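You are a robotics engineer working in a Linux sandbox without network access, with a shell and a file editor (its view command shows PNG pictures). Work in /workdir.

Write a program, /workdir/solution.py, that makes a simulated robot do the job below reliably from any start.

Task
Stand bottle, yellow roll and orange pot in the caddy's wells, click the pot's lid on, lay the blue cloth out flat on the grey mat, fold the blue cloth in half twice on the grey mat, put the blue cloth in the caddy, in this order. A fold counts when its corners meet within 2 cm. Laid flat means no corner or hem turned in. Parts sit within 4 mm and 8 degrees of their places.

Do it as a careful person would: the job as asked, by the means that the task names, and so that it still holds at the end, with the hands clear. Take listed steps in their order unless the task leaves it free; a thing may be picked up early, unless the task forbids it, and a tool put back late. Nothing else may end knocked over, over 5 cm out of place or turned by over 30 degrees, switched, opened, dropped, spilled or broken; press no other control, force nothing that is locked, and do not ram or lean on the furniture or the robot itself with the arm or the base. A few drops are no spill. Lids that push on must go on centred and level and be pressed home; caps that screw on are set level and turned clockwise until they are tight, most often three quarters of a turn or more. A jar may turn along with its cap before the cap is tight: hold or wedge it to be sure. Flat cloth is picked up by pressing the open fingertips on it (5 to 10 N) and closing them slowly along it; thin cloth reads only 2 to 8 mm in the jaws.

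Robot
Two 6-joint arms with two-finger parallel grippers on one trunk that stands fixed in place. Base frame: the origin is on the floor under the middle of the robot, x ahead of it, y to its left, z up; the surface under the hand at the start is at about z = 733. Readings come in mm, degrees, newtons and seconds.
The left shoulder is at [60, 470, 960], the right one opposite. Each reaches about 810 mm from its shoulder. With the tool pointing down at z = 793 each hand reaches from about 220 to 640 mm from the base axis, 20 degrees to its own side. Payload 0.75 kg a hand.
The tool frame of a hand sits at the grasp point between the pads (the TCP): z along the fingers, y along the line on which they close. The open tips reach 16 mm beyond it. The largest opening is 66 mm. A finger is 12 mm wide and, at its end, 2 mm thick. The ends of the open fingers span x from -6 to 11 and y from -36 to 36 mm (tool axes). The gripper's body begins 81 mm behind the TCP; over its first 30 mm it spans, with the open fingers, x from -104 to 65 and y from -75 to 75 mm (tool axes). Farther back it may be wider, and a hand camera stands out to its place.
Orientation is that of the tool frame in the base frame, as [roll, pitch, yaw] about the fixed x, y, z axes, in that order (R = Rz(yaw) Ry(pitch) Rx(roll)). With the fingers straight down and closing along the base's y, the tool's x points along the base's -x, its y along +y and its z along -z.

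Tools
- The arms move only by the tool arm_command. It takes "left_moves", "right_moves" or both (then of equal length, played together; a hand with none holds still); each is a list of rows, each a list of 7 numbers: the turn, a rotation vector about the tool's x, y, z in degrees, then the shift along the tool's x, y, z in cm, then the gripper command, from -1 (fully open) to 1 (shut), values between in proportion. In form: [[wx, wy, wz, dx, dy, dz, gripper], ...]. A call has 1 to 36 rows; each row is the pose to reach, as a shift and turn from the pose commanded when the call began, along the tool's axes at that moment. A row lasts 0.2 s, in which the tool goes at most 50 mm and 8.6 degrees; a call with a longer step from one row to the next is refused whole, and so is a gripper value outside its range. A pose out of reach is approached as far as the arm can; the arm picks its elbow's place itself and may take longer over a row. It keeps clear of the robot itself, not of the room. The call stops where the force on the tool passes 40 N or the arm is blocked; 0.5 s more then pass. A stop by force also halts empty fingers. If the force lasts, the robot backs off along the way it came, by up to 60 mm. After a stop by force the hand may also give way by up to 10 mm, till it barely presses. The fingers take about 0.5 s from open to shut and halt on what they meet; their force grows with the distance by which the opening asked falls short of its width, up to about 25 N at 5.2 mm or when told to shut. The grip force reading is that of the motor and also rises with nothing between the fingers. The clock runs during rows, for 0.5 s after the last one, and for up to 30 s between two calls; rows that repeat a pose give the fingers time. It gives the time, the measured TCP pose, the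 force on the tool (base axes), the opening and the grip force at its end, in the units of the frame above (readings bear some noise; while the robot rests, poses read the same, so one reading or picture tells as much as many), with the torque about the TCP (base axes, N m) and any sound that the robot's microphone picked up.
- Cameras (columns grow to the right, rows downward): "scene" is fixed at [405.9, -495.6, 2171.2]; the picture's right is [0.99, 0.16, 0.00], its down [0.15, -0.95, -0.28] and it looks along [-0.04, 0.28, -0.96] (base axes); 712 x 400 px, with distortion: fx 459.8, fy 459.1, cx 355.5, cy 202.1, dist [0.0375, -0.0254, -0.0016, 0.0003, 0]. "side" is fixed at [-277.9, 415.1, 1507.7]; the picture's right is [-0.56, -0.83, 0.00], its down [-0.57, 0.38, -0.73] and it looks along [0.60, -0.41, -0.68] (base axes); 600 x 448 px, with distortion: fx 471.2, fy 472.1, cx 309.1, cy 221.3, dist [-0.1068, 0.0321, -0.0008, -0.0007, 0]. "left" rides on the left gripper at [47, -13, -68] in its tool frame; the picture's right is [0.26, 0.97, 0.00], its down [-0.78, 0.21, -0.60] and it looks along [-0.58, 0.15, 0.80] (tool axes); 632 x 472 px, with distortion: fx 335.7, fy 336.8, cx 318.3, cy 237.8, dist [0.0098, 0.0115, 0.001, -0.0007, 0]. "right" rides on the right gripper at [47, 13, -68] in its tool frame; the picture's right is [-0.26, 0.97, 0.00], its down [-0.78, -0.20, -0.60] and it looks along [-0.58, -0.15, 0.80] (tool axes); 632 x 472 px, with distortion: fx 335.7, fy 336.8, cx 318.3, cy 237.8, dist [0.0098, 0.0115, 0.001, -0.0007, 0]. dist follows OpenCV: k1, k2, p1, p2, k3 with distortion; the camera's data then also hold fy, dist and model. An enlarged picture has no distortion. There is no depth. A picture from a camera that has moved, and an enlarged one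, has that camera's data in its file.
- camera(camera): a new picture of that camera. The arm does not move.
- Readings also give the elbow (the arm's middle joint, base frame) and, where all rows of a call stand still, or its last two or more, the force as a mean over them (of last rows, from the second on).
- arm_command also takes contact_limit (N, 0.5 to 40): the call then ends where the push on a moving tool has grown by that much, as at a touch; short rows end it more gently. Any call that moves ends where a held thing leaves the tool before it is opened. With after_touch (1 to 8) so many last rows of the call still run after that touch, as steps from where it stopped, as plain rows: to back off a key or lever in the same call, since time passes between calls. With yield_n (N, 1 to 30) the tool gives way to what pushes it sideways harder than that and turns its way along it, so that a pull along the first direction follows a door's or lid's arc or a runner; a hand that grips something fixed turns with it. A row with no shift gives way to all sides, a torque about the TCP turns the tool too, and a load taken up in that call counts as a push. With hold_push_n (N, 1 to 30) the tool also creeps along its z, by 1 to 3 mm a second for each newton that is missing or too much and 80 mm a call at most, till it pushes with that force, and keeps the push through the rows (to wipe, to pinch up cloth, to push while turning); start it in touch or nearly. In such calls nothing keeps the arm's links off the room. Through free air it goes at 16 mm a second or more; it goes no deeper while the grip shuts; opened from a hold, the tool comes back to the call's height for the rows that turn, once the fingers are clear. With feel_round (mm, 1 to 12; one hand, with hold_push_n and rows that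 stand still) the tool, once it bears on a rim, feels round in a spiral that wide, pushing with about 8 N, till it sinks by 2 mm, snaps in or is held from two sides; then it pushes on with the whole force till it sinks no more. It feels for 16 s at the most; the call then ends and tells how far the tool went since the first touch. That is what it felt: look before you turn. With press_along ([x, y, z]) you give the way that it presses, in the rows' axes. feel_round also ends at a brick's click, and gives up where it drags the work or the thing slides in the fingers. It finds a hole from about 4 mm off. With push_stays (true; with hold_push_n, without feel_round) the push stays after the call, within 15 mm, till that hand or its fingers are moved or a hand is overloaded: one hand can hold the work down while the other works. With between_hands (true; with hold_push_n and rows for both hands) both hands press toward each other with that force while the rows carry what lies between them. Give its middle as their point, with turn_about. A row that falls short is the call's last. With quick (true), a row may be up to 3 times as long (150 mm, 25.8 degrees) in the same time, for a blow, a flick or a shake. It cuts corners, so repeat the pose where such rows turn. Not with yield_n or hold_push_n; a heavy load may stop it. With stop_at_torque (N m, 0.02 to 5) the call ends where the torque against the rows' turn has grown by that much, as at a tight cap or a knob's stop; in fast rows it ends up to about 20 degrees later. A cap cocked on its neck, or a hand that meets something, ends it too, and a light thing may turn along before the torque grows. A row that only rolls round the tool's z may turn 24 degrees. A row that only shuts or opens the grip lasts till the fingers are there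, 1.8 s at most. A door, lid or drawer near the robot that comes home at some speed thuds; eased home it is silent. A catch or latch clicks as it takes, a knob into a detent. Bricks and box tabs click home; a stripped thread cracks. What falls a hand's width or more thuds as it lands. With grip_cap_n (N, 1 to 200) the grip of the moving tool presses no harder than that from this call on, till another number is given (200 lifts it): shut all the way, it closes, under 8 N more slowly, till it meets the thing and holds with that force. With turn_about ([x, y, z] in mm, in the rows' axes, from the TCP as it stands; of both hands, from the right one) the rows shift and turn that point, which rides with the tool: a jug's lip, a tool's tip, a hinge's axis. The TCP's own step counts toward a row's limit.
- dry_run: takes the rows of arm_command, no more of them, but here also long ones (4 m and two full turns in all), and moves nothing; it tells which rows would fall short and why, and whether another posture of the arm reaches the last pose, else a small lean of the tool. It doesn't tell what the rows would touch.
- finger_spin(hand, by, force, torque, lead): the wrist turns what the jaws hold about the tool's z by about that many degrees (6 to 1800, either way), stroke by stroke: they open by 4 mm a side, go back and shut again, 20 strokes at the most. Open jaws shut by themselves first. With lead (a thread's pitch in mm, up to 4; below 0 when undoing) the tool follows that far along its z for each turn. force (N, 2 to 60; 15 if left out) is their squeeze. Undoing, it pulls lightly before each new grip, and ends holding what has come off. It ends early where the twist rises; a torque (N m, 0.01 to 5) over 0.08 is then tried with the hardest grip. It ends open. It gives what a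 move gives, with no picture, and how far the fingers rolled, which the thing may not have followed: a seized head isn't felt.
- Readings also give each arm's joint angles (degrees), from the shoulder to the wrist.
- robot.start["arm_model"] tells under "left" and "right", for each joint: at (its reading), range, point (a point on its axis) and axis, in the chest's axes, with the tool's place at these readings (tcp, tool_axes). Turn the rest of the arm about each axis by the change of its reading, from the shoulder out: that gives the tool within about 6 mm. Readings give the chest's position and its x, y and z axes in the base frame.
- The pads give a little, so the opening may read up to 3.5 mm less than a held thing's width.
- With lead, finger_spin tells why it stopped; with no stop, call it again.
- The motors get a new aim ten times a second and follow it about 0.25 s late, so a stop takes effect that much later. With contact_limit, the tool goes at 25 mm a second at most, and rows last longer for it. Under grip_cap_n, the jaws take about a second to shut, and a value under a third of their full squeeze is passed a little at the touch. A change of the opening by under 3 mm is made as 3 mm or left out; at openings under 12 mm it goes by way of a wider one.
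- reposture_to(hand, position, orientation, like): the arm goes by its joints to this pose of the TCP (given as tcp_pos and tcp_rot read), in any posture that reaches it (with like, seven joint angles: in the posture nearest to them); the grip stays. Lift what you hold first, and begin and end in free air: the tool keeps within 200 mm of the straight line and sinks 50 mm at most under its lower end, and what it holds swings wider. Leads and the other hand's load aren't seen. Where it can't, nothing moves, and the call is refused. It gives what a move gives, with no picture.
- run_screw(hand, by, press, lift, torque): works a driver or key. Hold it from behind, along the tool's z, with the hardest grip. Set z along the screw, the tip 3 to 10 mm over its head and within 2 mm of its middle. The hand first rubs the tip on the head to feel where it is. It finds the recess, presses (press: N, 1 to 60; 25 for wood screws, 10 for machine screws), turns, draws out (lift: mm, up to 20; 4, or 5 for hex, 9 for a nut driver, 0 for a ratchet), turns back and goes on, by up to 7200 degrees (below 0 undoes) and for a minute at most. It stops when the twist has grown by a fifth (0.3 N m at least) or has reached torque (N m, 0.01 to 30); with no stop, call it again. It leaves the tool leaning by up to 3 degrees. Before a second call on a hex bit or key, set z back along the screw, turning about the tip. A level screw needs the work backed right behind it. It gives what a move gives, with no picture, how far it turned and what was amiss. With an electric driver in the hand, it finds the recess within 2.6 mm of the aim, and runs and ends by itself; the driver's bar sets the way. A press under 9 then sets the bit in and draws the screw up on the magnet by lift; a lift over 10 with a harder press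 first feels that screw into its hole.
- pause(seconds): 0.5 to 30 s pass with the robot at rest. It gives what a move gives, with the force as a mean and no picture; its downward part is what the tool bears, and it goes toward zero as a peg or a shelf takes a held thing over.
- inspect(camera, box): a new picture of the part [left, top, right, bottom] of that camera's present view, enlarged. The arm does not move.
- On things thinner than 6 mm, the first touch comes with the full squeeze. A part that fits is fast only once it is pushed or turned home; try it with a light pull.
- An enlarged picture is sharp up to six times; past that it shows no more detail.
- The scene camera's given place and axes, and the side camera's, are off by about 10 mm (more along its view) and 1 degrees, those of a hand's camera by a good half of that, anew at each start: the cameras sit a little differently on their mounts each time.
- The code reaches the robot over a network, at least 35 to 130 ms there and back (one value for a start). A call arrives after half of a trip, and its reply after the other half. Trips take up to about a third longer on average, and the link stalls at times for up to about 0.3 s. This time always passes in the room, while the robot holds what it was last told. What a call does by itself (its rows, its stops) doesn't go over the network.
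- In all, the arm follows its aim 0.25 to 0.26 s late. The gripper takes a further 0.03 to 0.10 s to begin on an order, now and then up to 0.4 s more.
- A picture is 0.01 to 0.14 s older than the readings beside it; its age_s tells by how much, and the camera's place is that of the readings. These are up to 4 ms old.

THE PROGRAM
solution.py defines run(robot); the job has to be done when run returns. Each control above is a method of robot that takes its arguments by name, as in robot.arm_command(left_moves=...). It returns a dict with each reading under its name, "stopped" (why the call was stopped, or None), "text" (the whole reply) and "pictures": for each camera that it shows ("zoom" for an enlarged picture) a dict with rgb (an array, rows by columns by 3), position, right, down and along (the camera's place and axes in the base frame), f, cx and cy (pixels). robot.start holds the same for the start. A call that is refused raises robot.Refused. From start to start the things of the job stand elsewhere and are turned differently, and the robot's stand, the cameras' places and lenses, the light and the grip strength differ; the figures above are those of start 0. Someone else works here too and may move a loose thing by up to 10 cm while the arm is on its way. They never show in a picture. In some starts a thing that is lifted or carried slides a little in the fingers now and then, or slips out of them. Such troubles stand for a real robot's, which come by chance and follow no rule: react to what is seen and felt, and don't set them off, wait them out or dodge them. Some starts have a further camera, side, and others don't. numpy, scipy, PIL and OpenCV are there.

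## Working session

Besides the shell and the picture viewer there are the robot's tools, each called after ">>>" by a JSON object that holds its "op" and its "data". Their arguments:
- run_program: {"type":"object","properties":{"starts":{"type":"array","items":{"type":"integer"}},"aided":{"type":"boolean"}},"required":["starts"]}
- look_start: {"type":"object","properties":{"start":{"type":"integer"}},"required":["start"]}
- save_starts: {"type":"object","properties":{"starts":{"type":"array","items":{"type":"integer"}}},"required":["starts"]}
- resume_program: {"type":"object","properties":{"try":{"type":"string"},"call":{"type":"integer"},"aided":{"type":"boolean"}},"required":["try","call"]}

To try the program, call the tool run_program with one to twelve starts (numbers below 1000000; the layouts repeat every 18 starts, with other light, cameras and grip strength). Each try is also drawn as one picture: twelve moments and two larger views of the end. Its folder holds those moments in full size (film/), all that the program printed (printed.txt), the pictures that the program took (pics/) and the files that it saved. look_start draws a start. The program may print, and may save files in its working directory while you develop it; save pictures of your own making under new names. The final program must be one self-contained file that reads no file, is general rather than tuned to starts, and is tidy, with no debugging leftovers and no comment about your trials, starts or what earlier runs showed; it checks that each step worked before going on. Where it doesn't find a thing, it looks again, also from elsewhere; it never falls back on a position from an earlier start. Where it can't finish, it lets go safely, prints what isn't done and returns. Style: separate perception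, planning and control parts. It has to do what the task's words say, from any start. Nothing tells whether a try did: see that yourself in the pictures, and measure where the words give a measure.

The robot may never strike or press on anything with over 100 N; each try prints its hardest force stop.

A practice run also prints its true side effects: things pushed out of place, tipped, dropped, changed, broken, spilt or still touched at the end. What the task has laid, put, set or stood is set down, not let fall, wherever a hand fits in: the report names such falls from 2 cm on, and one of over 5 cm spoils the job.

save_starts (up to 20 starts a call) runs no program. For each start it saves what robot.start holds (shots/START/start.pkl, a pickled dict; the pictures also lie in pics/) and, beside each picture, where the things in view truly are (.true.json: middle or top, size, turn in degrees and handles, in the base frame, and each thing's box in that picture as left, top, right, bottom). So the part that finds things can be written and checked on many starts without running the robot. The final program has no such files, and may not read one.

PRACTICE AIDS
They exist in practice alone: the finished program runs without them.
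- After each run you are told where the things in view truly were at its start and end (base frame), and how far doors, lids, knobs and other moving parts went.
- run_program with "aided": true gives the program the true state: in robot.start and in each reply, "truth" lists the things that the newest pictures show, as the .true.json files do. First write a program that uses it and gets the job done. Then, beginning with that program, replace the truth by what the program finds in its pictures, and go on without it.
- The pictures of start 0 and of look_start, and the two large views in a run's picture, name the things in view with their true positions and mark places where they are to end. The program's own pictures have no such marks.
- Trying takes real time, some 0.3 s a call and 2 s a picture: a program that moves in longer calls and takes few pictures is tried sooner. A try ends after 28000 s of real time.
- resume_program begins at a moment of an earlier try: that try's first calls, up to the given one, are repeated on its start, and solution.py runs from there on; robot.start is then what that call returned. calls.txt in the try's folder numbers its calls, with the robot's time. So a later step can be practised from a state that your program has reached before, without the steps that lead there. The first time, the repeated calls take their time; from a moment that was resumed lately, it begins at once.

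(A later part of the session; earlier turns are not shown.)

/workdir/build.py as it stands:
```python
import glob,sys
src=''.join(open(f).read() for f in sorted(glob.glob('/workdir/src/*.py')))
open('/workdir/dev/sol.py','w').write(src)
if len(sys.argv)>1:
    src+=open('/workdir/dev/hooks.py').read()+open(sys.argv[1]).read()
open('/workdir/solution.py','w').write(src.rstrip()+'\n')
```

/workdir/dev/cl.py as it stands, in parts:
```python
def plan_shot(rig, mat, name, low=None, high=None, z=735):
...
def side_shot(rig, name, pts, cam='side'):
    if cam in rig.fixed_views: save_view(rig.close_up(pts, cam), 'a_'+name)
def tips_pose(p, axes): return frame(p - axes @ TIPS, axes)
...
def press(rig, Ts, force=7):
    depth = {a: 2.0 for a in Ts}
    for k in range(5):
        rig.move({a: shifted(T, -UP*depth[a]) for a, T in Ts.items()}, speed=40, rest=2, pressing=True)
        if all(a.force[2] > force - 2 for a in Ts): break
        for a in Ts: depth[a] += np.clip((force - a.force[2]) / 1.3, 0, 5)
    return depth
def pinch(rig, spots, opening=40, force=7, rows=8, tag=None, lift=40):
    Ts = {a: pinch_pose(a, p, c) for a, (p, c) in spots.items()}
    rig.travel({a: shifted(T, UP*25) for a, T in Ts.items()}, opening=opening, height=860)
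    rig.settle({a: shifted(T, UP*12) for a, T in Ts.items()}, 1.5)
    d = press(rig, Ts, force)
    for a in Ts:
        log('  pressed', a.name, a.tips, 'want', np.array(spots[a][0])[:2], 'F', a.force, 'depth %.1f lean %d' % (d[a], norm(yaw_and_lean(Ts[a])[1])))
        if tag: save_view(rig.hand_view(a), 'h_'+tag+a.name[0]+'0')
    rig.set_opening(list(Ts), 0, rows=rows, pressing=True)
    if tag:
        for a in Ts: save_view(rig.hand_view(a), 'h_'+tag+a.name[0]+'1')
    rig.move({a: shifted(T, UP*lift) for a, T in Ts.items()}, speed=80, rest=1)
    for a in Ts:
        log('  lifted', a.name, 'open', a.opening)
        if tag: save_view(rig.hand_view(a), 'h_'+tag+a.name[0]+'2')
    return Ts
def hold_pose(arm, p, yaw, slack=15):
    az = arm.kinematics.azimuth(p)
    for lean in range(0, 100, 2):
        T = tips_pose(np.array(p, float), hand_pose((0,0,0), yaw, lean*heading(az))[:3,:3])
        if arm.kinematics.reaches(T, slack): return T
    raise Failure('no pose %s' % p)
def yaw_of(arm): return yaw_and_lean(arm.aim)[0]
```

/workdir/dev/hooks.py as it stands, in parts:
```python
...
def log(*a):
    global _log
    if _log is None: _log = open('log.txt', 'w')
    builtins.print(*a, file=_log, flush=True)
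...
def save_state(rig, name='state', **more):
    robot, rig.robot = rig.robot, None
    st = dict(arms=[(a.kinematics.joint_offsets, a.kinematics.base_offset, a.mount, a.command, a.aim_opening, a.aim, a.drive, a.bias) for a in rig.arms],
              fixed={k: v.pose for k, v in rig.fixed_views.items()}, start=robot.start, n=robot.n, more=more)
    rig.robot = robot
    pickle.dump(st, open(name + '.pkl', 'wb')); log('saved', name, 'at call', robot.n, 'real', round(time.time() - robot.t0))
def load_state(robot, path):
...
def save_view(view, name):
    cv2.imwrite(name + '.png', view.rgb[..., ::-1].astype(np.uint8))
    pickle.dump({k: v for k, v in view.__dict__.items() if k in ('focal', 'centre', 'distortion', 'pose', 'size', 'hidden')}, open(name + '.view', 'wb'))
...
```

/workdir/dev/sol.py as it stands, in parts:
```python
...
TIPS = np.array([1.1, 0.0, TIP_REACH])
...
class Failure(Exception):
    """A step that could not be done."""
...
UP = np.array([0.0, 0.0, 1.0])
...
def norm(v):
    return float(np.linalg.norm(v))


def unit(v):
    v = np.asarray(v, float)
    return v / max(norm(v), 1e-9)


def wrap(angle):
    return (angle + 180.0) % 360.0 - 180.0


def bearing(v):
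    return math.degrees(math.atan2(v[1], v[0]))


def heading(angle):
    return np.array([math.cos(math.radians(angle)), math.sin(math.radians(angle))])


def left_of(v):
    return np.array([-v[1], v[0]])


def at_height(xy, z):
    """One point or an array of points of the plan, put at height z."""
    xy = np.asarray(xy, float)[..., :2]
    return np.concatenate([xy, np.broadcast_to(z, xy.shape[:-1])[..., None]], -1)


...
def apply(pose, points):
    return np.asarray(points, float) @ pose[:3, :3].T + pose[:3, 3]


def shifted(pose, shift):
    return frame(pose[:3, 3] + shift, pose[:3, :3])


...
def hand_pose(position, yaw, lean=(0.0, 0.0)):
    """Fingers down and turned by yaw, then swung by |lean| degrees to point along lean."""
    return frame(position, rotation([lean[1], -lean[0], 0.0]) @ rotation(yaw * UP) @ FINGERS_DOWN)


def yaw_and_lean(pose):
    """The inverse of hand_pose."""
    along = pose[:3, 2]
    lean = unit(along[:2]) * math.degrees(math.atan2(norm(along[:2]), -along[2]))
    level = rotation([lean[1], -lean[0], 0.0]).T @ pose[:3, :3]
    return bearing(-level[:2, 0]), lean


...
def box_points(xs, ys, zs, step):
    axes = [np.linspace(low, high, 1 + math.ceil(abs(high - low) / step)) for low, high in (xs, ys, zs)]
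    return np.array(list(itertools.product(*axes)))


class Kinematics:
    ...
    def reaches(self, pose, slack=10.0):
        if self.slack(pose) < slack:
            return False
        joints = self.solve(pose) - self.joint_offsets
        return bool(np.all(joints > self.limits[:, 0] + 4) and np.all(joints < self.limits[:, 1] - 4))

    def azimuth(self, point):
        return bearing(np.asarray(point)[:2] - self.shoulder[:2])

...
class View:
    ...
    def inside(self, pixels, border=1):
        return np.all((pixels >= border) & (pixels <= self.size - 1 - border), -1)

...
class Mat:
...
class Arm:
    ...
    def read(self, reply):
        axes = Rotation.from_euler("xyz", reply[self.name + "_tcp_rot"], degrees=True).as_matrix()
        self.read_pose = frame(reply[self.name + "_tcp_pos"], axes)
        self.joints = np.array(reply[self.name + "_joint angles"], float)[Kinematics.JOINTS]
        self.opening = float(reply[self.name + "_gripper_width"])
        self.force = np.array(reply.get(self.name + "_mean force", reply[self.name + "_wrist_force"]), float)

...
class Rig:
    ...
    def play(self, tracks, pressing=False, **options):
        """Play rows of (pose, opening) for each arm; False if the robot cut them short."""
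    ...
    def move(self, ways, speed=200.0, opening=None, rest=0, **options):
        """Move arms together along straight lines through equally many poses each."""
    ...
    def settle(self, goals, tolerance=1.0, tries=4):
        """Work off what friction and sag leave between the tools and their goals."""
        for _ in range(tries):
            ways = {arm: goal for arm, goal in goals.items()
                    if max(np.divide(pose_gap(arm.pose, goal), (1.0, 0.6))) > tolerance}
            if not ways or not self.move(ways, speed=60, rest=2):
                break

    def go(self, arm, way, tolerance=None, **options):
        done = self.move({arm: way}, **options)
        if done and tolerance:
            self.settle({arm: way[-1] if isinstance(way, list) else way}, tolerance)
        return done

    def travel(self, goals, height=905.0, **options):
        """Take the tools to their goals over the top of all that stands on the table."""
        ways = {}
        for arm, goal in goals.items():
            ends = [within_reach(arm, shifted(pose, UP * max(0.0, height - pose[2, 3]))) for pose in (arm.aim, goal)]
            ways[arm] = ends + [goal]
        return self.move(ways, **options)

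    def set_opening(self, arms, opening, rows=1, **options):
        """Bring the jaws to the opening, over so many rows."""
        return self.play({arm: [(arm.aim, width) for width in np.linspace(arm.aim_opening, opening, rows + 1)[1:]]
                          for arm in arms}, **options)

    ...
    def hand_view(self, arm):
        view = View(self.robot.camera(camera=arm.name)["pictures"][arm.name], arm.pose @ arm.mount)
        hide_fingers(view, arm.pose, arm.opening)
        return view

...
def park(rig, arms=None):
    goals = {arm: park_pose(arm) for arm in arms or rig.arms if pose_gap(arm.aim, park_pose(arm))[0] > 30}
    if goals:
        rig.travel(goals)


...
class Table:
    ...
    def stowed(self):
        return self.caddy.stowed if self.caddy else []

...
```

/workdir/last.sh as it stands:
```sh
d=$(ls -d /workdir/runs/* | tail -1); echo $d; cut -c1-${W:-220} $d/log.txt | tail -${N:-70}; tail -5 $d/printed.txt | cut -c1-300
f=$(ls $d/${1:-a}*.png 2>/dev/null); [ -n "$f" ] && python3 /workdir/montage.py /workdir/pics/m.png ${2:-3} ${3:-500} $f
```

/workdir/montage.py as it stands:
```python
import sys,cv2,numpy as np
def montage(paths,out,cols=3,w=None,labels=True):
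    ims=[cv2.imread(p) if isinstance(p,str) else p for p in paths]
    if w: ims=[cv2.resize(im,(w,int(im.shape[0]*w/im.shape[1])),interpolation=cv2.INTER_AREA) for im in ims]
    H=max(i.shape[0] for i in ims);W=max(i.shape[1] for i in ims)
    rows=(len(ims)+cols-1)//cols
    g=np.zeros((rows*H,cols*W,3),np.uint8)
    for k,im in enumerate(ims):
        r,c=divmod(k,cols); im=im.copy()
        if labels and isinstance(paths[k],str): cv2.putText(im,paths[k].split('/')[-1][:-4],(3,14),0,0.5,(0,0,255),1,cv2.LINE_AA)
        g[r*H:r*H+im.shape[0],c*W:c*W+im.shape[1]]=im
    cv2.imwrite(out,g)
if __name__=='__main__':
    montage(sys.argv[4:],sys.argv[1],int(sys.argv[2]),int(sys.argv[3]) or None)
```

View /workdir/pics/m.png

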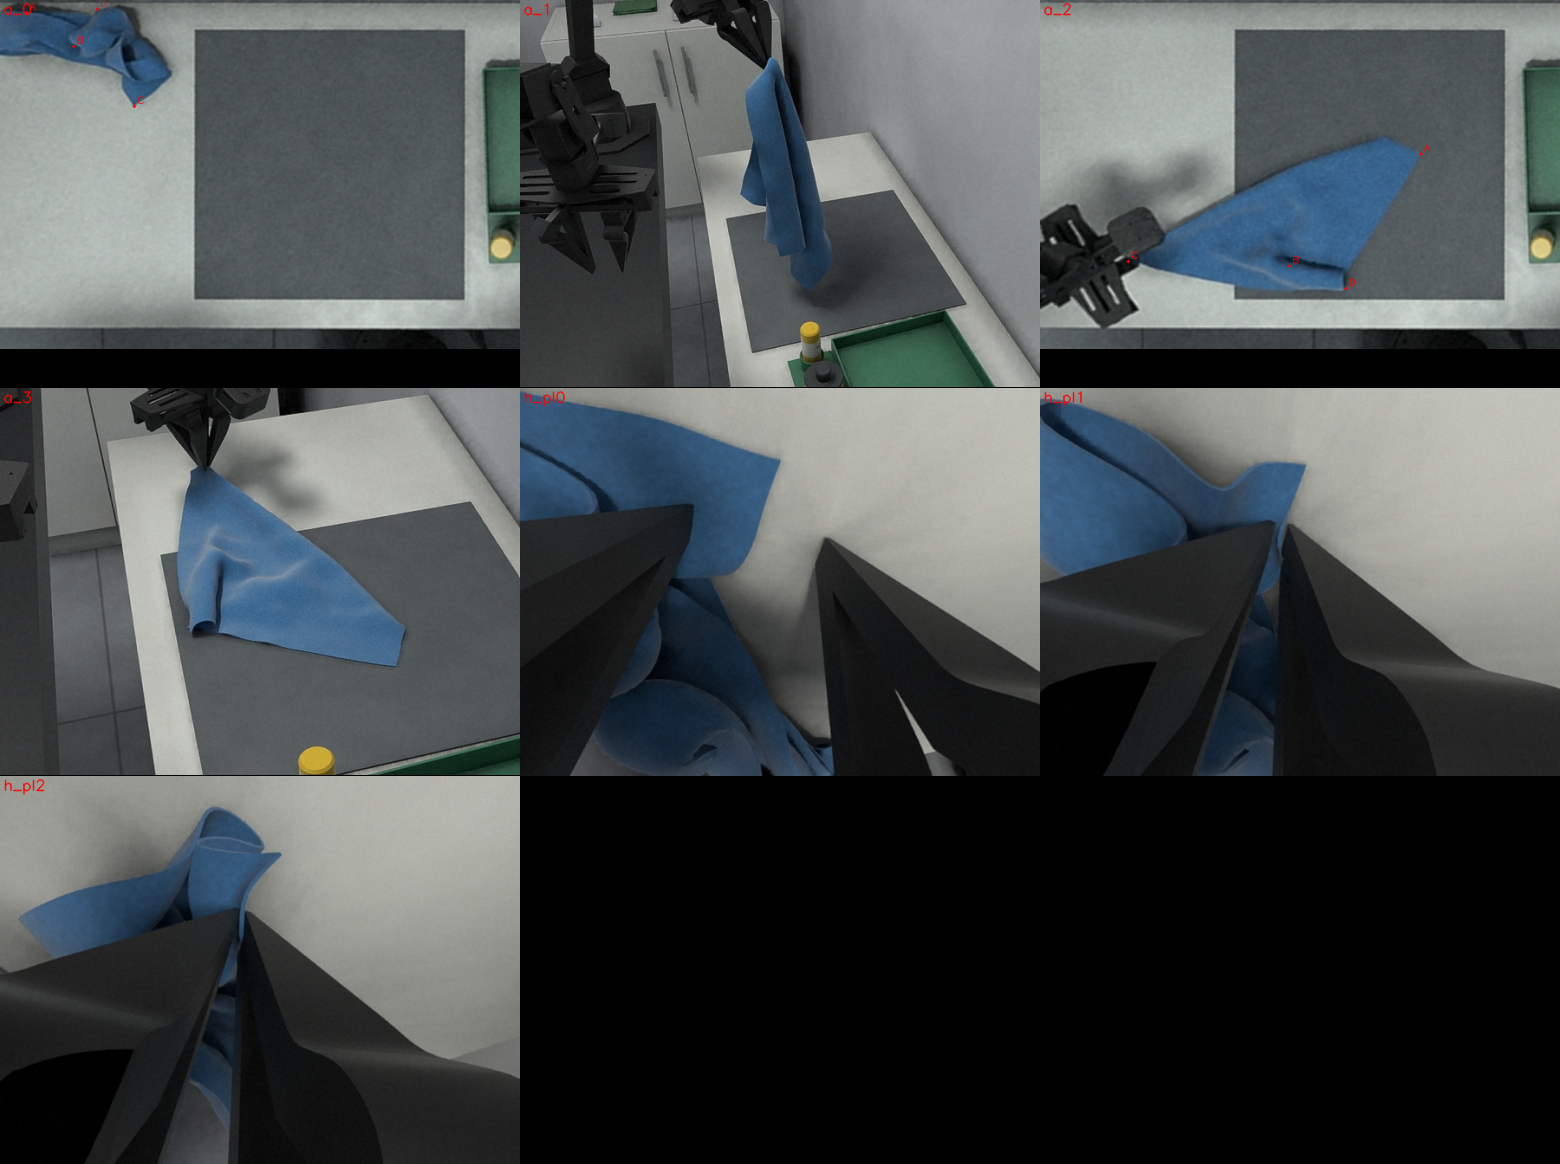

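View /workdir/start0/pics/000_scene.png

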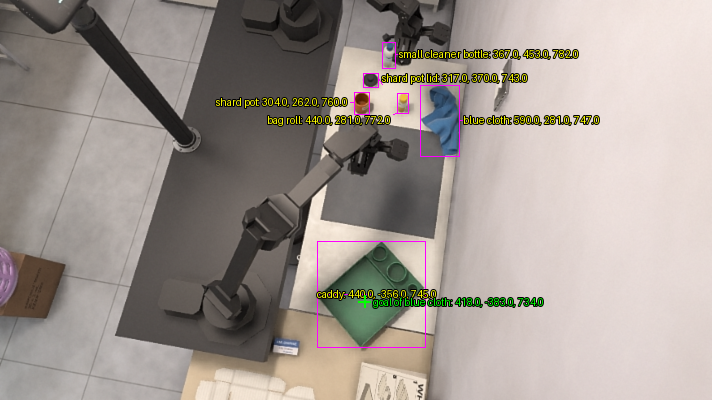

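```bash
cd /workdir; cat >> dev/cl.py <<'EOF'
def release(rig, arms, opening=26, up=50):
    rig.set_opening(arms, opening, rows=3, pressing=True)
    rig.move({a: shifted(a.aim, UP*up) for a in arms}, speed=100)
def pair_pose(arm, p, yaw, lean=None, slack=12):
    for l in range(0, 100, 2):
        T = tips_pose(np.array(p, float), hand_pose((0,0,0), yaw, l*heading(arm.kinematics.azimuth(p)))[:3,:3])
        if arm.kinematics.reaches(T, slack): return T
    raise Failure('no pose %s' % p)
def pair_way(rig, pts, gap, yaws, mid_y):
    return {a: [pair_pose(a, (x, mid_y + a.side*gap/2, z), yaws[a]) for x, z in pts] for a in rig.arms}
def stretch(rig, x, z, mid_y, yaws, g0, g1, step=10, limit=6):
    f0 = None
    for g in np.arange(g0, g1+.1, step):
        rig.move(pair_way(rig, [(x, z)], g, yaws, mid_y), speed=60, rest=2, pressing=g > g0)
        L, R = rig.arms; f = (R.force[1] - L.force[1]) / 2
        log('  gap %.0f real %.1f' % (g, norm(L.tips - R.tips)), L.force, R.force, 'f %.1f' % f, L.opening, R.opening)
        if g == g0 + step: f0 = f
        if f0 is not None and f - f0 > limit: break
    return norm(L.tips - R.tips)
EOF
cat > dev/e21.py <<'EOF'
exec(open('/workdir/dev/cl.py').read())
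def run(robot):
    rig,more=load_state(robot,'/workdir/runs/022_start2/stowed.pkl');mat=Mat(*more['mat']);L,R=rig.arms
    log(mat.centre, L.kinematics.hand)
    C=plan_shot(rig,mat,'0')
    k=C[:,0].argmin();inw=unit(C[:,:2].mean(0)-C[k,:2])
    pinch(rig,{L:(C[k,:2]+22*inw,bearing(inw)+90)})
    y=yaw_of(L)
    rig.go(L,[hold_pose(L,(480,300,1000),y),hold_pose(L,(400,200,1130),y),hold_pose(L,(380,-40,1130),-60)],speed=200,rest=5)
    rig.go(L,[hold_pose(L,(380,-40,1080),-60),hold_pose(L,(370,120,880),-60),hold_pose(L,(360,330,760),-60)],speed=150,rest=3)
    C=plan_shot(rig,mat,'1')
    k2=(k+2)%4;inw=unit(C[k,:2]-C[k2,:2])
    pinch(rig,{R:(C[k2,:2]+20*inw,bearing(inw)+90)},opening=56,tag='p')
    yaws={L:-90,R:90};my=mat.centre[1]
    rig.move(pair_way(rig,[(420,850),(440,1000)],280,yaws,my),speed=150)
    g=stretch(rig,440,1000,my,yaws,280,380)
    side_shot(rig,'2',box_points((350,500),(-200,250),(730,1050),1000))
    rig.move(pair_way(rig,[(520,960),(520,915),(420,800),(300,745)],g-8,yaws,my),speed=150,rest=2)
    release(rig,rig.arms);park(rig)
    C=plan_shot(rig,mat,'3');side_shot(rig,'4',box_points((250,550),(-200,250),(730,760),1000))
    save_state(rig,mat=(mat.centre,mat.yaw),caddy=more['caddy'])
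EOF
python3 build.py dev/e21.py
```

```text
(no output)
```

>>> {"op": "resume_program", "data": {"try": "022_start2", "call": 489, "aided": true}}

```text
start 2: the program ran to its end; ended at 560 s after 41 calls; force stops 0; side effects: none; picture: runs/024_start2/film.png
truly, at the start (base frame, mm): caddy middle [476.0, -285.0, 745.0], turned 93.0 degrees; small cleaner bottle middle [351.0, 305.0, 782.0], turned 11.0 degrees; bag roll middle [495.0, 275.0, 772.0], turned 150.0 degrees; shard pot middle [299.0, 460.0, 760.0], turned 9.0 degrees; shard pot lid middle [477.0, 379.0, 743.0], turned 96.0 degrees; blue cloth middle [643.0, 373.0, 747.0], its own corners [[682.0, 446.0, 731.0], [636.0, 381.0, 731.0], [554.0, 298.0, 731.0], [687.0, 349.0, 731.0]], 20% lying open; grey mat top [475.0, 29.0, 733.0], turned -90.0 degrees; caddy top [511.0, -283.0, 734.0], turned 93.0 degrees
truly, at the end (base frame, mm): caddy middle [476.0, -283.0, 745.0], turned 92.0 degrees; small cleaner bottle middle [381.0, -357.0, 786.0], turned 50.0 degrees; bag roll middle [376.0, -209.0, 776.0], turned 84.0 degrees; shard pot middle [377.0, -281.0, 764.0], turned -44.0 degrees; shard pot lid middle [377.0, -281.0, 801.0], turned 94.0 degrees; blue cloth middle [351.0, 22.0, 736.0], its own corners [[282.0, -176.0, 731.0], [467.0, 15.0, 741.0], [312.0, 234.0, 731.0], [425.0, 0.0, 734.0]], 53% lying open; grey mat top [475.0, 29.0, 733.0], turned -90.0 degrees; caddy top [511.0, -282.0, 734.0], turned 92.0 degrees; blue tablet carton middle [268.0, -555.0, 738.0], turned 3.0 degrees
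```

```bash
cd /workdir; bash last.sh "[ah]" 4 400
```

```text
/workdir/runs/024_start2
[476.5  27.7] 199.74230898835634
0 [[684, 444, 731], [638, 379, 731], [556, 296, 731], [689, 347, 731]] 0.2 sides [ 97.  80. 117. 142.]
  pressed left [576.8 310.4 731.3] want [573.2 310.4] F [-4.3  1.3  5.7] depth 10.3 lean 0
  lifted left open 1.9
1 [[337, -33, 734], [435, 191, 736], [359, 345, 751], [311, 106, 734]] 0.39 sides [142. 246. 173. 245.]
  pressed right [339.2 -14.7 733.9] want [338.5 -14. ] F [-0.9 -1.5  5.4] depth 2.0 lean 0
   [text] 508 ['stopped in row 4 (right hand): the held thing left the tool; the commanded pose is now the measured one']
  lifted right open 2.4
  gap 280 real 280.2 [-2.8  2.2 -1.4] [-4.  -4.6 -2.1] f -3.4 1.9 2.4
  gap 290 real 286.9 [ 3.4 -3.2  0.8] [4.1 4.5 1.2] f 3.9 1.9 2.4
  gap 300 real 296.3 [ 3.7 -3.4  0.9] [5.  4.7 1.5] f 4.0 1.9 2.4
  gap 310 real 308.0 [ 3.7 -3.6  1. ] [4.7 4.7 1.1] f 4.1 1.9 2.4
  gap 320 real 316.6 [ 3.2 -3.4  0.7] [4.4 4.5 1.3] f 4.0 1.9 2.4
  gap 330 real 327.2 [ 3.6 -3.   1. ] [4.6 4.5 1.2] f 3.7 1.9 2.4
  gap 340 real 336.8 [ 3.9 -3.   1.3] [4.4 4.2 1.1] f 3.6 1.9 2.4
  gap 350 real 346.2 [ 3.4 -3.   0.8] [4.1 4.1 1.7] f 3.6 1.9 2.4
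  gap 360 real 356.5 [ 3.7 -2.9  0.6] [3.2 3.5 0.5] f 3.2 1.9 2.4
  gap 370 real 367.2 [ 3.5 -2.8  0.9] [3.9 3.8 1.5] f 3.3 1.9 2.4
  gap 380 real 376.2 [ 3.4 -3.   0.8] [4.2 4.  1.2] f 3.5 1.9 2.4
3 [[283, -176, 731], [468, 13, 741], [314, 233, 731], [426, -1, 734]] 0.53 sides [227. 266. 268. 260.]
saved state at call 530 real 101
```

View /workdir/pics/m.png

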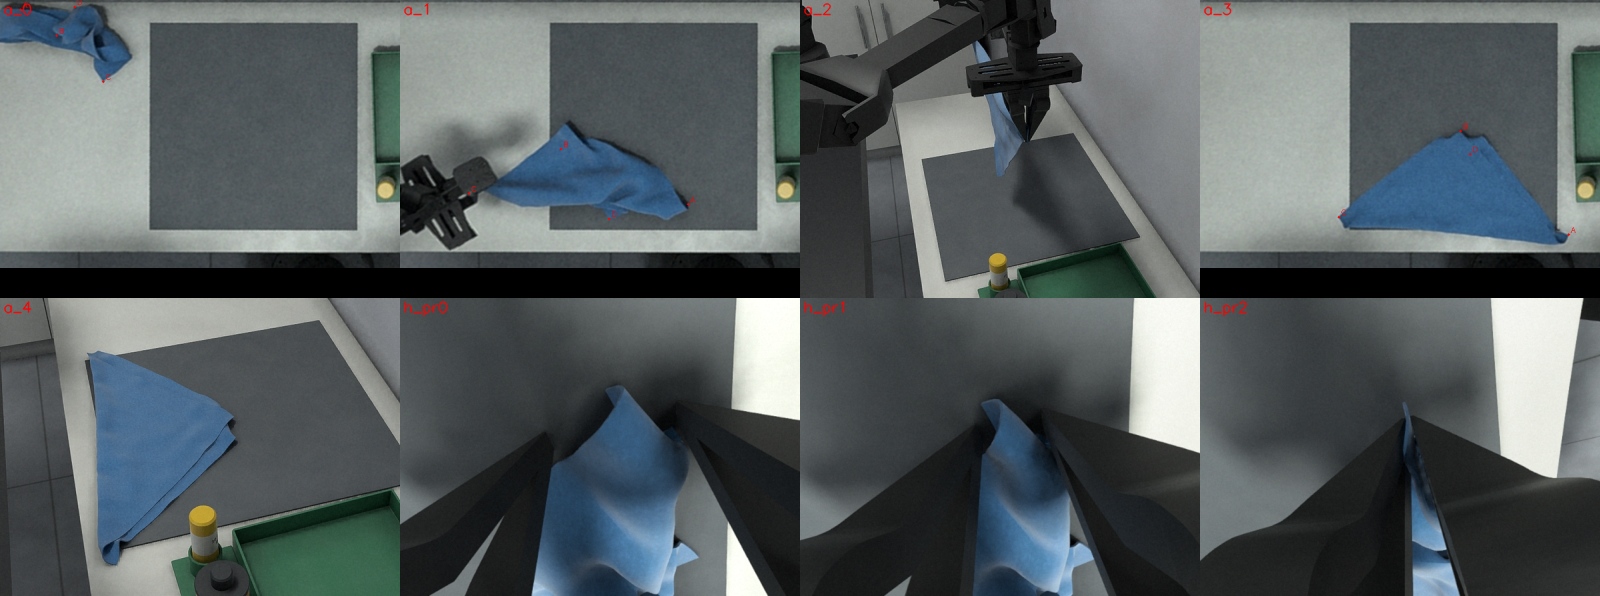

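```bash
cd /workdir; python3 -c "
import cv2
im=cv2.imread('runs/024_start2/v_3.png');print(im.shape)
a=cv2.imread('runs/024_start2/a_3.png')[200:460,220:680];b=cv2.imread('runs/024_start2/a_4.png');print(b.shape)
a=cv2.resize(a,None,fx=2,fy=2,interpolation=cv2.INTER_CUBIC);b=cv2.resize(b,(int(b.shape[1]*520/b.shape[0]),520))
cv2.imwrite('pics/m.png',cv2.hconcat([a,b]))"; python3 - <<'EOF'
import json,glob
for s in range(18):
    t=json.load(open(glob.glob(f'/workdir/shots/{s}/pics/*scene.true.json')[0]))
    t=t if isinstance(t,list) else t.get('things',t)
    c=[x for x in t if x['name']=='blue cloth'][0]
    print(s,{k:v for k,v in c.items() if k not in('name','box','own_corners')})
EOF
```

```text
(398, 712, 3)
(447, 600, 3)
0 {'centre': [590.0, 281.0, 747.0], 'corners': [[533.0, 365.0, 753.0], [605.0, 131.0, 734.0], [649.0, 150.0, 743.0], [575.0, 386.0, 748.0]], 'top_z': 788.0, 'lies_open': 0.25}
1 {'centre': [630.0, 314.0, 751.0], 'corners': [[553.0, 328.0, 731.0], [580.0, 196.0, 734.0], [646.0, 172.0, 736.0], [651.0, 424.0, 743.0]], 'top_z': 796.0, 'lies_open': 0.26}
2 {'centre': [643.0, 373.0, 747.0], 'corners': [[554.0, 298.0, 731.0], [598.0, 244.0, 733.0], [673.0, 485.0, 740.0], [623.0, 470.0, 755.0]], 'top_z': 786.0, 'lies_open': 0.2}
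3 {'centre': [629.0, 347.0, 747.0], 'corners': [[587.0, 443.0, 752.0], [589.0, 213.0, 734.0], [661.0, 210.0, 734.0], [635.0, 465.0, 742.0]], 'top_z': 790.0, 'lies_open': 0.23}
4 {'centre': [563.0, 232.0, 749.0], 'corners': [[502.0, 91.0, 734.0], [573.0, 90.0, 734.0], [569.0, 347.0, 761.0], [519.0, 325.0, 763.0]], 'top_z': 794.0, 'lies_open': 0.27}
5 {'centre': [603.0, 363.0, 748.0], 'corners': [[563.0, 220.0, 731.0], [613.0, 215.0, 742.0], [620.0, 464.0, 744.0], [573.0, 442.0, 763.0]], 'top_z': 790.0, 'lies_open': 0.24}
6 {'centre': [628.0, 352.0, 748.0], 'corners': [[560.0, 223.0, 731.0], [613.0, 205.0, 734.0], [662.0, 436.0, 759.0], [641.0, 467.0, 741.0]], 'top_z': 793.0, 'lies_open': 0.27}
7 {'centre': [613.0, 394.0, 746.0], 'corners': [[550.0, 471.0, 758.0], [619.0, 249.0, 731.0], [685.0, 265.0, 737.0], [588.0, 505.0, 743.0]], 'top_z': 790.0, 'lies_open': 0.25}
8 {'centre': [657.0, 312.0, 744.0], 'corners': [[601.0, 407.0, 754.0], [616.0, 170.0, 734.0], [686.0, 171.0, 732.0], [651.0, 429.0, 746.0]], 'top_z': 784.0, 'lies_open': 0.21}
9 {'centre': [613.0, 333.0, 749.0], 'corners': [[582.0, 454.0, 751.0], [573.0, 189.0, 734.0], [658.0, 208.0, 734.0], [615.0, 435.0, 731.0]], 'top_z': 793.0, 'lies_open': 0.29}
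10 {'centre': [578.0, 315.0, 750.0], 'corners': [[507.0, 383.0, 761.0], [582.0, 167.0, 731.0], [647.0, 188.0, 737.0], [547.0, 421.0, 753.0]], 'top_z': 793.0, 'lies_open': 0.21}
11 {'centre': [600.0, 350.0, 747.0], 'corners': [[583.0, 444.0, 737.0], [510.0, 241.0, 731.0], [695.0, 286.0, 731.0], [630.0, 461.0, 755.0]], 'top_z': 791.0, 'lies_open': 0.26}
12 {'centre': [524.0, 239.0, 746.0], 'corners': [[443.0, 137.0, 734.0], [498.0, 93.0, 736.0], [581.0, 226.0, 741.0], [531.0, 361.0, 741.0]], 'top_z': 782.0, 'lies_open': 0.28}
13 {'centre': [635.0, 285.0, 748.0], 'corners': [[579.0, 361.0, 761.0], [605.0, 153.0, 736.0], [665.0, 162.0, 747.0], [616.0, 389.0, 755.0]], 'top_z': 795.0, 'lies_open': 0.19}
14 {'centre': [643.0, 356.0, 749.0], 'corners': [[536.0, 268.0, 731.0], [581.0, 234.0, 731.0], [699.0, 362.0, 756.0], [678.0, 453.0, 741.0]], 'top_z': 799.0, 'lies_open': 0.21}
15 {'centre': [629.0, 306.0, 749.0], 'corners': [[549.0, 184.0, 734.0], [633.0, 174.0, 743.0], [657.0, 411.0, 755.0], [602.0, 401.0, 756.0]], 'top_z': 790.0, 'lies_open': 0.27}
16 {'centre': [658.0, 261.0, 746.0], 'corners': [[601.0, 344.0, 748.0], [624.0, 120.0, 734.0], [691.0, 126.0, 742.0], [643.0, 378.0, 736.0]], 'top_z': 785.0, 'lies_open': 0.21}
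17 {'centre': [646.0, 386.0, 749.0], 'corners': [[587.0, 473.0, 743.0], [634.0, 233.0, 731.0], [688.0, 252.0, 733.0], [631.0, 504.0, 744.0]], 'top_z': 790.0, 'lies_open': 0.21}
```

View /workdir/pics/m.png

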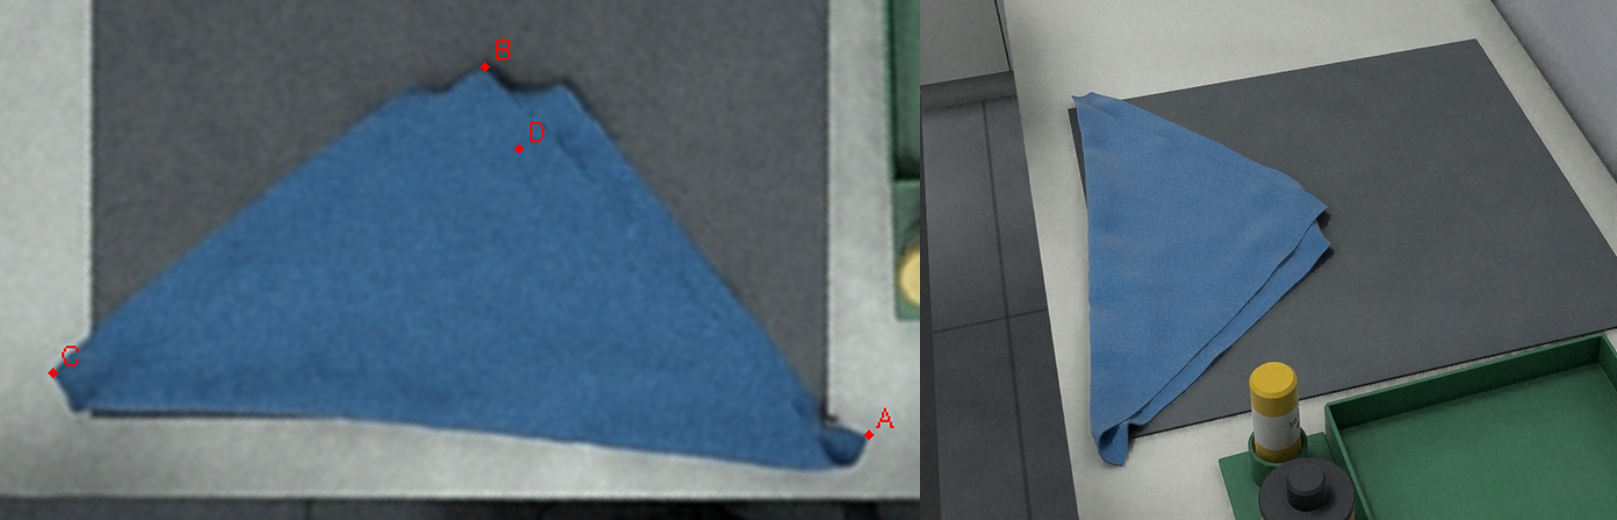

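```bash
cd /workdir; cat > dev/cl2.py <<'EOF'
exec(open('/workdir/dev/cl.py').read())
def edge_pose(arm, xy, yaw, z=733, least=0, slack=12):
    for lean in range(least, 50, 2):
        T = tips_pose(at_height(xy, z), hand_pose((0,0,0), yaw, lean*heading(yaw))[:3,:3])
        if arm.kinematics.reaches(T, slack): return T
    raise Failure('no edge pose %s %s %s' % (arm.name, xy, yaw))
def close(rig, arms, rows=8):
    for k in range(4):
        for a in arms: a.aim_opening = min(a.aim_opening, a.opening) if k else a.aim_opening
        if rig.set_opening(arms, 0, rows=rows if k == 0 else 3, pressing=True): break
        log('   close stopped', rig.reply['stopped'])
def pinch_T(rig, Ts, opening=40, force=7, rows=8, tag=None, lift=30, height=860):
    rig.travel({a: shifted(T, UP*25) for a, T in Ts.items()}, opening=opening, height=height)
    rig.settle({a: shifted(T, UP*12) for a, T in Ts.items()}, 1.5)
    d = press(rig, Ts, force)
    for a in Ts:
        log('  pressed', a.name, a.tips, 'want', apply(Ts[a], TIPS), 'F', a.force, 'depth %.1f lean %d' % (d[a], norm(yaw_and_lean(Ts[a])[1])))
        if tag: save_view(rig.hand_view(a), 'h_'+tag+a.name[0]+'0')
    close(rig, list(Ts), rows)
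    rig.move({a: shifted(T, UP*lift) for a, T in Ts.items()}, speed=80, rest=1)
    for a in Ts:
        log('  lifted', a.name, 'open', a.opening)
        if tag: save_view(rig.hand_view(a), 'h_'+tag+a.name[0]+'1')
def bar_poses(rig, mid, z, gap, yaw=-90, least=8):
    """yaw: bearing from the left hand to the right"""
    out = {}
    for a in rig.arms:
        p = at_height(np.array(mid) - a.side*gap/2*heading(yaw), z); y = yaw if a.side > 0 else yaw + 180
        for l in range(0, 90, 2):
            lean = least*heading(y) + l*heading(a.kinematics.azimuth(p))
            T = tips_pose(p, hand_pose((0,0,0), y, lean)[:3,:3])
            if a.kinematics.reaches(T, 12): break
        else: raise Failure('bar %s' % p)
        out[a] = T
    return out
def bar_move(rig, stops, **k):
    P = [bar_poses(rig, *s) for s in stops]
    return rig.move({a: [p[a] for p in P] for a in rig.arms}, **k)
def pair_lay(rig, mat, P, Q, tag, S=270, inset=18, drag=45, tagh=None):
    L, R = rig.arms; e = unit(Q[:2]-P[:2]); yaw = bearing(e)
    pinch_T(rig, {L: edge_pose(L, P[:2]+inset*e, yaw, least=8), R: edge_pose(R, Q[:2]-inset*e, yaw+180, least=8)}, tag=tagh)
    gap = norm(L.tips-R.tips); mid = (L.tips+R.tips)[:2]/2; G = S-2*inset
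    x1 = mat.centre[0]-S/2-25; x0 = x1+S+drag; my = mat.centre[1]
    bar_move(rig, [(mid, 900, gap, yaw), ((mid+[450,my])/2, 1030, gap, yaw+wrap(-90-yaw)/2), ((x0, my), 1030, G-6)], speed=200)
    for g in (G-3, G, G+4, G+8):
        bar_move(rig, [((x0, my), 1030, g)], speed=50, rest=2, pressing=True); log('  gap', g, '%.1f'%norm(L.tips-R.tips), L.force, R.force, L.opening, R.opening)
    side_shot(rig, tag+'0', box_points((x0-80,x0+50),(my-150,my+150),(730,1040),1000))
    bar_move(rig, [((x0, my), 733+S, G), ((x0-70, my), 733+S-35, G), ((x1+10, my), 748, G), ((x1, my), 740, G)], speed=150, rest=1)
    drop(rig, rig.arms, np.array([-1.,0,0]))
    park(rig)
    return plan_shot(rig, mat, tag+'1')
def drop(rig, arms, away, width=24):
    T = {a: a.aim for a in arms}
    rig.play({a: [(shifted(T[a], away*w/2), w) for w in (8, 16, width, width)] + [(shifted(T[a], away*(width/2+s)+UP*u), width) for s, u in ((8, 2), (14, 15), (14, 50))] for a in arms}, pressing=True)
EOF
cat > dev/e22.py <<'EOF'
exec(open('/workdir/dev/cl2.py').read())
def run(robot):
    rig,more=load_state(robot,'/workdir/runs/024_start2/state.pkl');mat=Mat(*more['mat']);L,R=rig.arms
    C=plan_shot(rig,mat,'0')
    C=pair_lay(rig,mat,C[2],C[1],'1',tagh='1')
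    k=np.argsort(C[:,0])[:2];k=k[np.argsort(-C[k,1])]
    C=pair_lay(rig,mat,C[k[0]],C[k[1]],'2')
    save_state(rig,mat=(mat.centre,mat.yaw),caddy=more['caddy'])
EOF
python3 build.py dev/e22.py
```

```text
(no output)
```

>>> {"op": "resume_program", "data": {"try": "024_start2", "call": 530, "aided": true}}

```text
start 2: the program crashed; ended at 562 s after 2 calls; force stops 0; side effects: none; picture: runs/025_start2/film.png
truly, at the start (base frame, mm): caddy middle [476.0, -285.0, 745.0], turned 93.0 degrees; small cleaner bottle middle [351.0, 305.0, 782.0], turned 11.0 degrees; bag roll middle [495.0, 275.0, 772.0], turned 150.0 degrees; shard pot middle [299.0, 460.0, 760.0], turned 9.0 degrees; shard pot lid middle [477.0, 379.0, 743.0], turned 96.0 degrees; blue cloth middle [643.0, 373.0, 747.0], its own corners [[682.0, 446.0, 731.0], [636.0, 381.0, 731.0], [554.0, 298.0, 731.0], [687.0, 349.0, 731.0]], 20% lying open; grey mat top [475.0, 29.0, 733.0], turned -90.0 degrees; caddy top [511.0, -283.0, 734.0], turned 93.0 degrees
truly, at the end (base frame, mm): caddy middle [476.0, -283.0, 745.0], turned 92.0 degrees; small cleaner bottle middle [381.0, -357.0, 786.0], turned 50.0 degrees; bag roll middle [376.0, -209.0, 776.0], turned 84.0 degrees; shard pot middle [377.0, -281.0, 764.0], turned -44.0 degrees; shard pot lid middle [377.0, -281.0, 801.0], turned 94.0 degrees; blue cloth middle [351.0, 22.0, 736.0], its own corners [[282.0, -176.0, 731.0], [467.0, 15.0, 741.0], [312.0, 234.0, 731.0], [425.0, 0.0, 734.0]], 53% lying open; grey mat top [475.0, 29.0, 733.0], turned -90.0 degrees; caddy top [511.0, -282.0, 734.0], turned 92.0 degrees; blue tablet carton middle [268.0, -555.0, 738.0], turned 3.0 degrees
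Traceback (most recent call last):
  File "solution.py", line 1747, in run
    C=pair_lay(rig,mat,C[2],C[1],'1',tagh='1')
  File "<string>", line 41, in pair_lay
  File "<string>", line 6, in edge_pose
<run_path>.Failure: no edge pose right [458.1  28.4] 125.15346852281206
```

```bash
cd /workdir; bash last.sh "[ah]" 3 520
```

```text
/workdir/runs/025_start2
0 [[283, -176, 731], [468, 13, 741], [314, 233, 731], [426, -1, 734]] 0.53 sides [227. 266. 268. 260.]
  File "solution.py", line 1747, in run
    C=pair_lay(rig,mat,C[2],C[1],'1',tagh='1')
  File "<string>", line 41, in pair_lay
  File "<string>", line 6, in edge_pose
<run_path>.Failure: no edge pose right [458.1  28.4] 125.15346852281206
```

View /workdir/pics/m.png

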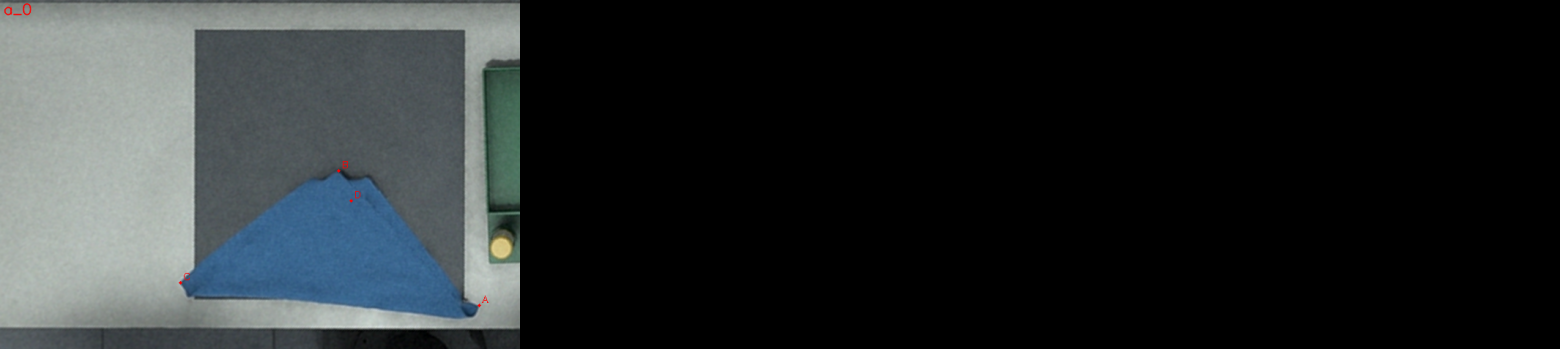

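```bash
cd /workdir; cat >> dev/cl2.py <<'EOF'
def corner_pose(arm, corner, e1, e2, inset=20, opening=40, betas=(0,15,30,45,60,75,90), z=733):
    """e1 towards the partner, e2 the other edge; returns pose and yaw relative to e1"""
    best = None; n0 = unit(e2 - (e2@e1)*e1)
    F = corner[:2] + inset*(unit(e1)+unit(e2))
    for b in betas:
        n = math.cos(math.radians(b))*n0 + math.sin(math.radians(b))*e1
        t = math.cos(math.radians(b))*e1 - math.sin(math.radians(b))*n0
        for yaw in (bearing(t), bearing(-t)):
            for lean in sorted(range(-38, 39, 2), key=abs):
                T = tips_pose(at_height(F - opening/2*n, z), hand_pose((0,0,0), yaw, lean*heading(yaw))[:3,:3])
                if arm.kinematics.reaches(T, 12):
                    cost = 0.5*abs(lean) + 0.3*b + (0 if yaw == bearing(t) else 40)
                    if best is None or cost < best[0]: best = (cost, T, wrap(yaw - bearing(e1)), b)
                    break
    if best is None: raise Failure('no corner pose %s %s' % (arm.name, corner))
    log('  beta', arm.name, best[3], 'rel', round(best[2]))
    return best[1], best[2]
def bar_poses(rig, mid, z, gap, yaw=-90, least=8, rel=None):
    out = {}
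    for a in rig.arms:
        p = at_height(np.array(mid) - a.side*gap/2*heading(yaw), z); y = yaw if a.side > 0 else yaw + 180
        for l in range(0, 90, 2):
            lean = least*heading(y) + l*heading(a.kinematics.azimuth(p))
            T = tips_pose(p, hand_pose((0,0,0), y + rig.rel[a], lean)[:3,:3])
            if a.kinematics.reaches(T, 12): break
        else: raise Failure('bar %s' % p)
        out[a] = T
    return out
def pair_lay(rig, mat, P, Q, inside, tag, S=270, inset=20, drag=45, tagh=None, way=-1, betas=(0,15,30,45,60,75,90)):
    L, R = rig.arms; e = unit(Q[:2]-P[:2]); yaw = bearing(e); n = left_of(e)*np.sign(left_of(e)@(inside[:2]-P[:2]))
    (TL, rl), (TR, rr) = corner_pose(L, P, e, n, inset, betas=betas), corner_pose(R, Q, -e, n, inset, betas=betas); rig.rel = {L: rl, R: rr}
    pinch_T(rig, {L: TL, R: TR}, tag=tagh)
    gap = norm(L.tips-R.tips); mid = (L.tips+R.tips)[:2]/2; G = S-2*inset
    x1 = mat.centre[0]-25+way*(S/2-inset); x0 = x1-way*(S-inset+drag); my = mat.centre[1]; top = 733+S-inset
    bar_move(rig, [(mid, 900, gap, yaw), ((mid+[x0,my])/2, 1030, G-10, yaw+wrap(-90-yaw)/2), ((x0, my), 1030, G-6)], speed=200)
    for g in (G, G+6):
        bar_move(rig, [((x0, my), 1030, g)], speed=50, rest=2, pressing=True); log('  gap', g, '%.1f'%norm(L.tips-R.tips), L.force, R.force, L.opening, R.opening)
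    side_shot(rig, tag+'0', box_points((x0-80,x0+50),(my-150,my+150),(730,1040),1000))
    bar_move(rig, [((x0, my), top+15, G), ((x0+way*80, my), top-35, G), ((x1-way*10, my), 748, G), ((x1, my), 740, G)], speed=150, rest=1)
    drop(rig, rig.arms, np.array([way*1.,0,0]))
    park(rig)
    return plan_shot(rig, mat, tag+'1')
EOF
cat > dev/e22.py <<'EOF'
exec(open('/workdir/dev/cl2.py').read())
def run(robot):
    rig,more=load_state(robot,'/workdir/runs/024_start2/state.pkl');mat=Mat(*more['mat']);L,R=rig.arms
    C=plan_shot(rig,mat,'0')
    C=pair_lay(rig,mat,C[2],C[1],C.mean(0),'1',tagh='1',way=1)
    k=np.argsort(C[:,0])[:2];k=k[np.argsort(-C[k,1])]
    C=pair_lay(rig,mat,C[k[0]],C[k[1]],C.mean(0),'2',way=-1,tagh='2')
    save_state(rig,mat=(mat.centre,mat.yaw),caddy=more['caddy'])
EOF
python3 build.py dev/e22.py
```

```text
(no output)
```

>>> {"op": "resume_program", "data": {"try": "024_start2", "call": 530, "aided": true}}

```text
start 2: the program ran to its end; ended at 627 s after 41 calls; force stops 1, the hardest at 47 N; side effects: none; picture: runs/026_start2/film.png
truly, at the start (base frame, mm): caddy middle [476.0, -285.0, 745.0], turned 93.0 degrees; small cleaner bottle middle [351.0, 305.0, 782.0], turned 11.0 degrees; bag roll middle [495.0, 275.0, 772.0], turned 150.0 degrees; shard pot middle [299.0, 460.0, 760.0], turned 9.0 degrees; shard pot lid middle [477.0, 379.0, 743.0], turned 96.0 degrees; blue cloth middle [643.0, 373.0, 747.0], its own corners [[682.0, 446.0, 731.0], [636.0, 381.0, 731.0], [554.0, 298.0, 731.0], [687.0, 349.0, 731.0]], 20% lying open; grey mat top [475.0, 29.0, 733.0], turned -90.0 degrees; caddy top [511.0, -283.0, 734.0], turned 93.0 degrees
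truly, at the end (base frame, mm): caddy middle [512.0, -303.0, 745.0], turned 82.0 degrees; small cleaner bottle middle [405.0, -359.0, 786.0], turned 41.0 degrees; bag roll middle [426.0, -213.0, 776.0], turned 88.0 degrees; shard pot middle [415.0, -283.0, 764.0], turned -53.0 degrees; shard pot lid middle [415.0, -283.0, 801.0], turned 85.0 degrees; blue cloth middle [455.0, 142.0, 739.0], its own corners [[606.0, 150.0, 743.0], [527.0, 189.0, 738.0], [388.0, 60.0, 736.0], [413.0, 98.0, 763.0]], 39% lying open; grey mat top [475.0, 29.0, 733.0], turned -90.0 degrees; caddy top [547.0, -308.0, 734.0], turned 82.0 degrees; blue tablet carton middle [268.0, -555.0, 738.0], turned 3.0 degrees
```

```bash
cd /workdir; bash last.sh "[ah]" 4 400
```

```text
/workdir/runs/026_start2
0 [[283, -176, 731], [468, 13, 741], [314, 233, 731], [426, -1, 734]] 0.53 sides [227. 266. 268. 260.]
  beta left 0 rel 0
  beta right 30 rel -30
  pressed left [326.6 215.3 735.6] want [325.5 216.7 733. ] F [-1.6  2.7 13.7] depth 2.0 lean 0
  pressed right [462.2  22.7 739.1] want [460.5  20.3 733. ] F [-3.1 -3.6  7.8] depth 2.0 lean 21
  lifted left open 0.0
  lifted right open 2.0
  gap 230 230.5 [-1.5  1.9 -1.5] [0.6 0.4 1. ] 0.0 2.0
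  gap 236 235.3 [ 1.  -1.9  0.7] [1.7 3.1 1.1] 0.0 2.0
   [text] 550 ['left hand out of reach, approached as far as the arm can: row 5 (row 5: joint 2 at its end (1 is at the shoulder); short by 4.0 mm and 0.0 degrees)', 'right hand out of reach, approached as far as the arm
11 [[332, -165, 731], [584, -86, 734], [403, -142, 736], [328, -31, 734]] 0.49 sides [134. 264. 189. 133.]
  beta left 0 rel 0
  beta right 0 rel 0
   [text] 553 ['stopped in row 9 (left hand): the arm was blocked (hand on the other arm); the commanded pose is now the measured one']
   [text] 554 ['right hand out of reach, approached as far as the arm can: row 9 (row 9: the arm would meet the other arm; short by 7.0 mm and 0.0 degrees)', 'stopped in row 10 (left hand): the force on the tool passed i
   [text] 555 ['right hand out of reach, approached as far as the arm can: row 8 (row 8: the arm would meet the other arm; short by 5.0 mm and 1.0 degrees)']
   [text] 556 ['stopped in row 2 (left hand): the arm was blocked (hand on the other arm); the commanded pose is now the measured one']
   [text] 557 ['right hand out of reach, approached as far as the arm can: row 7 (row 7: the arm would meet the other arm; short by 4.0 mm and 1.0 degrees)']
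  pressed left [386.   16.6 735.2] want [328.9 -52.  733. ] F [-6.5 34.1  9.9] depth 10.1 lean 1
  pressed right [ 362.6 -227.8  735.6] want [ 331.5 -146.   733. ] F [ -3.8 -32.9   7.6] depth 12.0 lean 0
   [text] 561 ['left hand out of reach, approached as far as the arm can: row 1 (row 1: the arm would meet the other arm; short by 21.0 mm and 2.0 degrees)', 'right hand out of reach, approached as far as the arm can: ro
  lifted left open 2.4
  lifted right open 0.0
  gap 230 225.7 [-5.6  3.1 -2. ] [5.3 3.5 1.1] 1.5 0.0
  gap 236 230.8 [ 5.3 -2.8  1. ] [6.1 4.2 1.4] 1.5 0.0
21 [[607, 148, 743], [528, 187, 738], [389, 58, 736], [414, 96, 763]] 0.39 sides [201.  88. 190.  53.]
saved state at call 571 real 112
```

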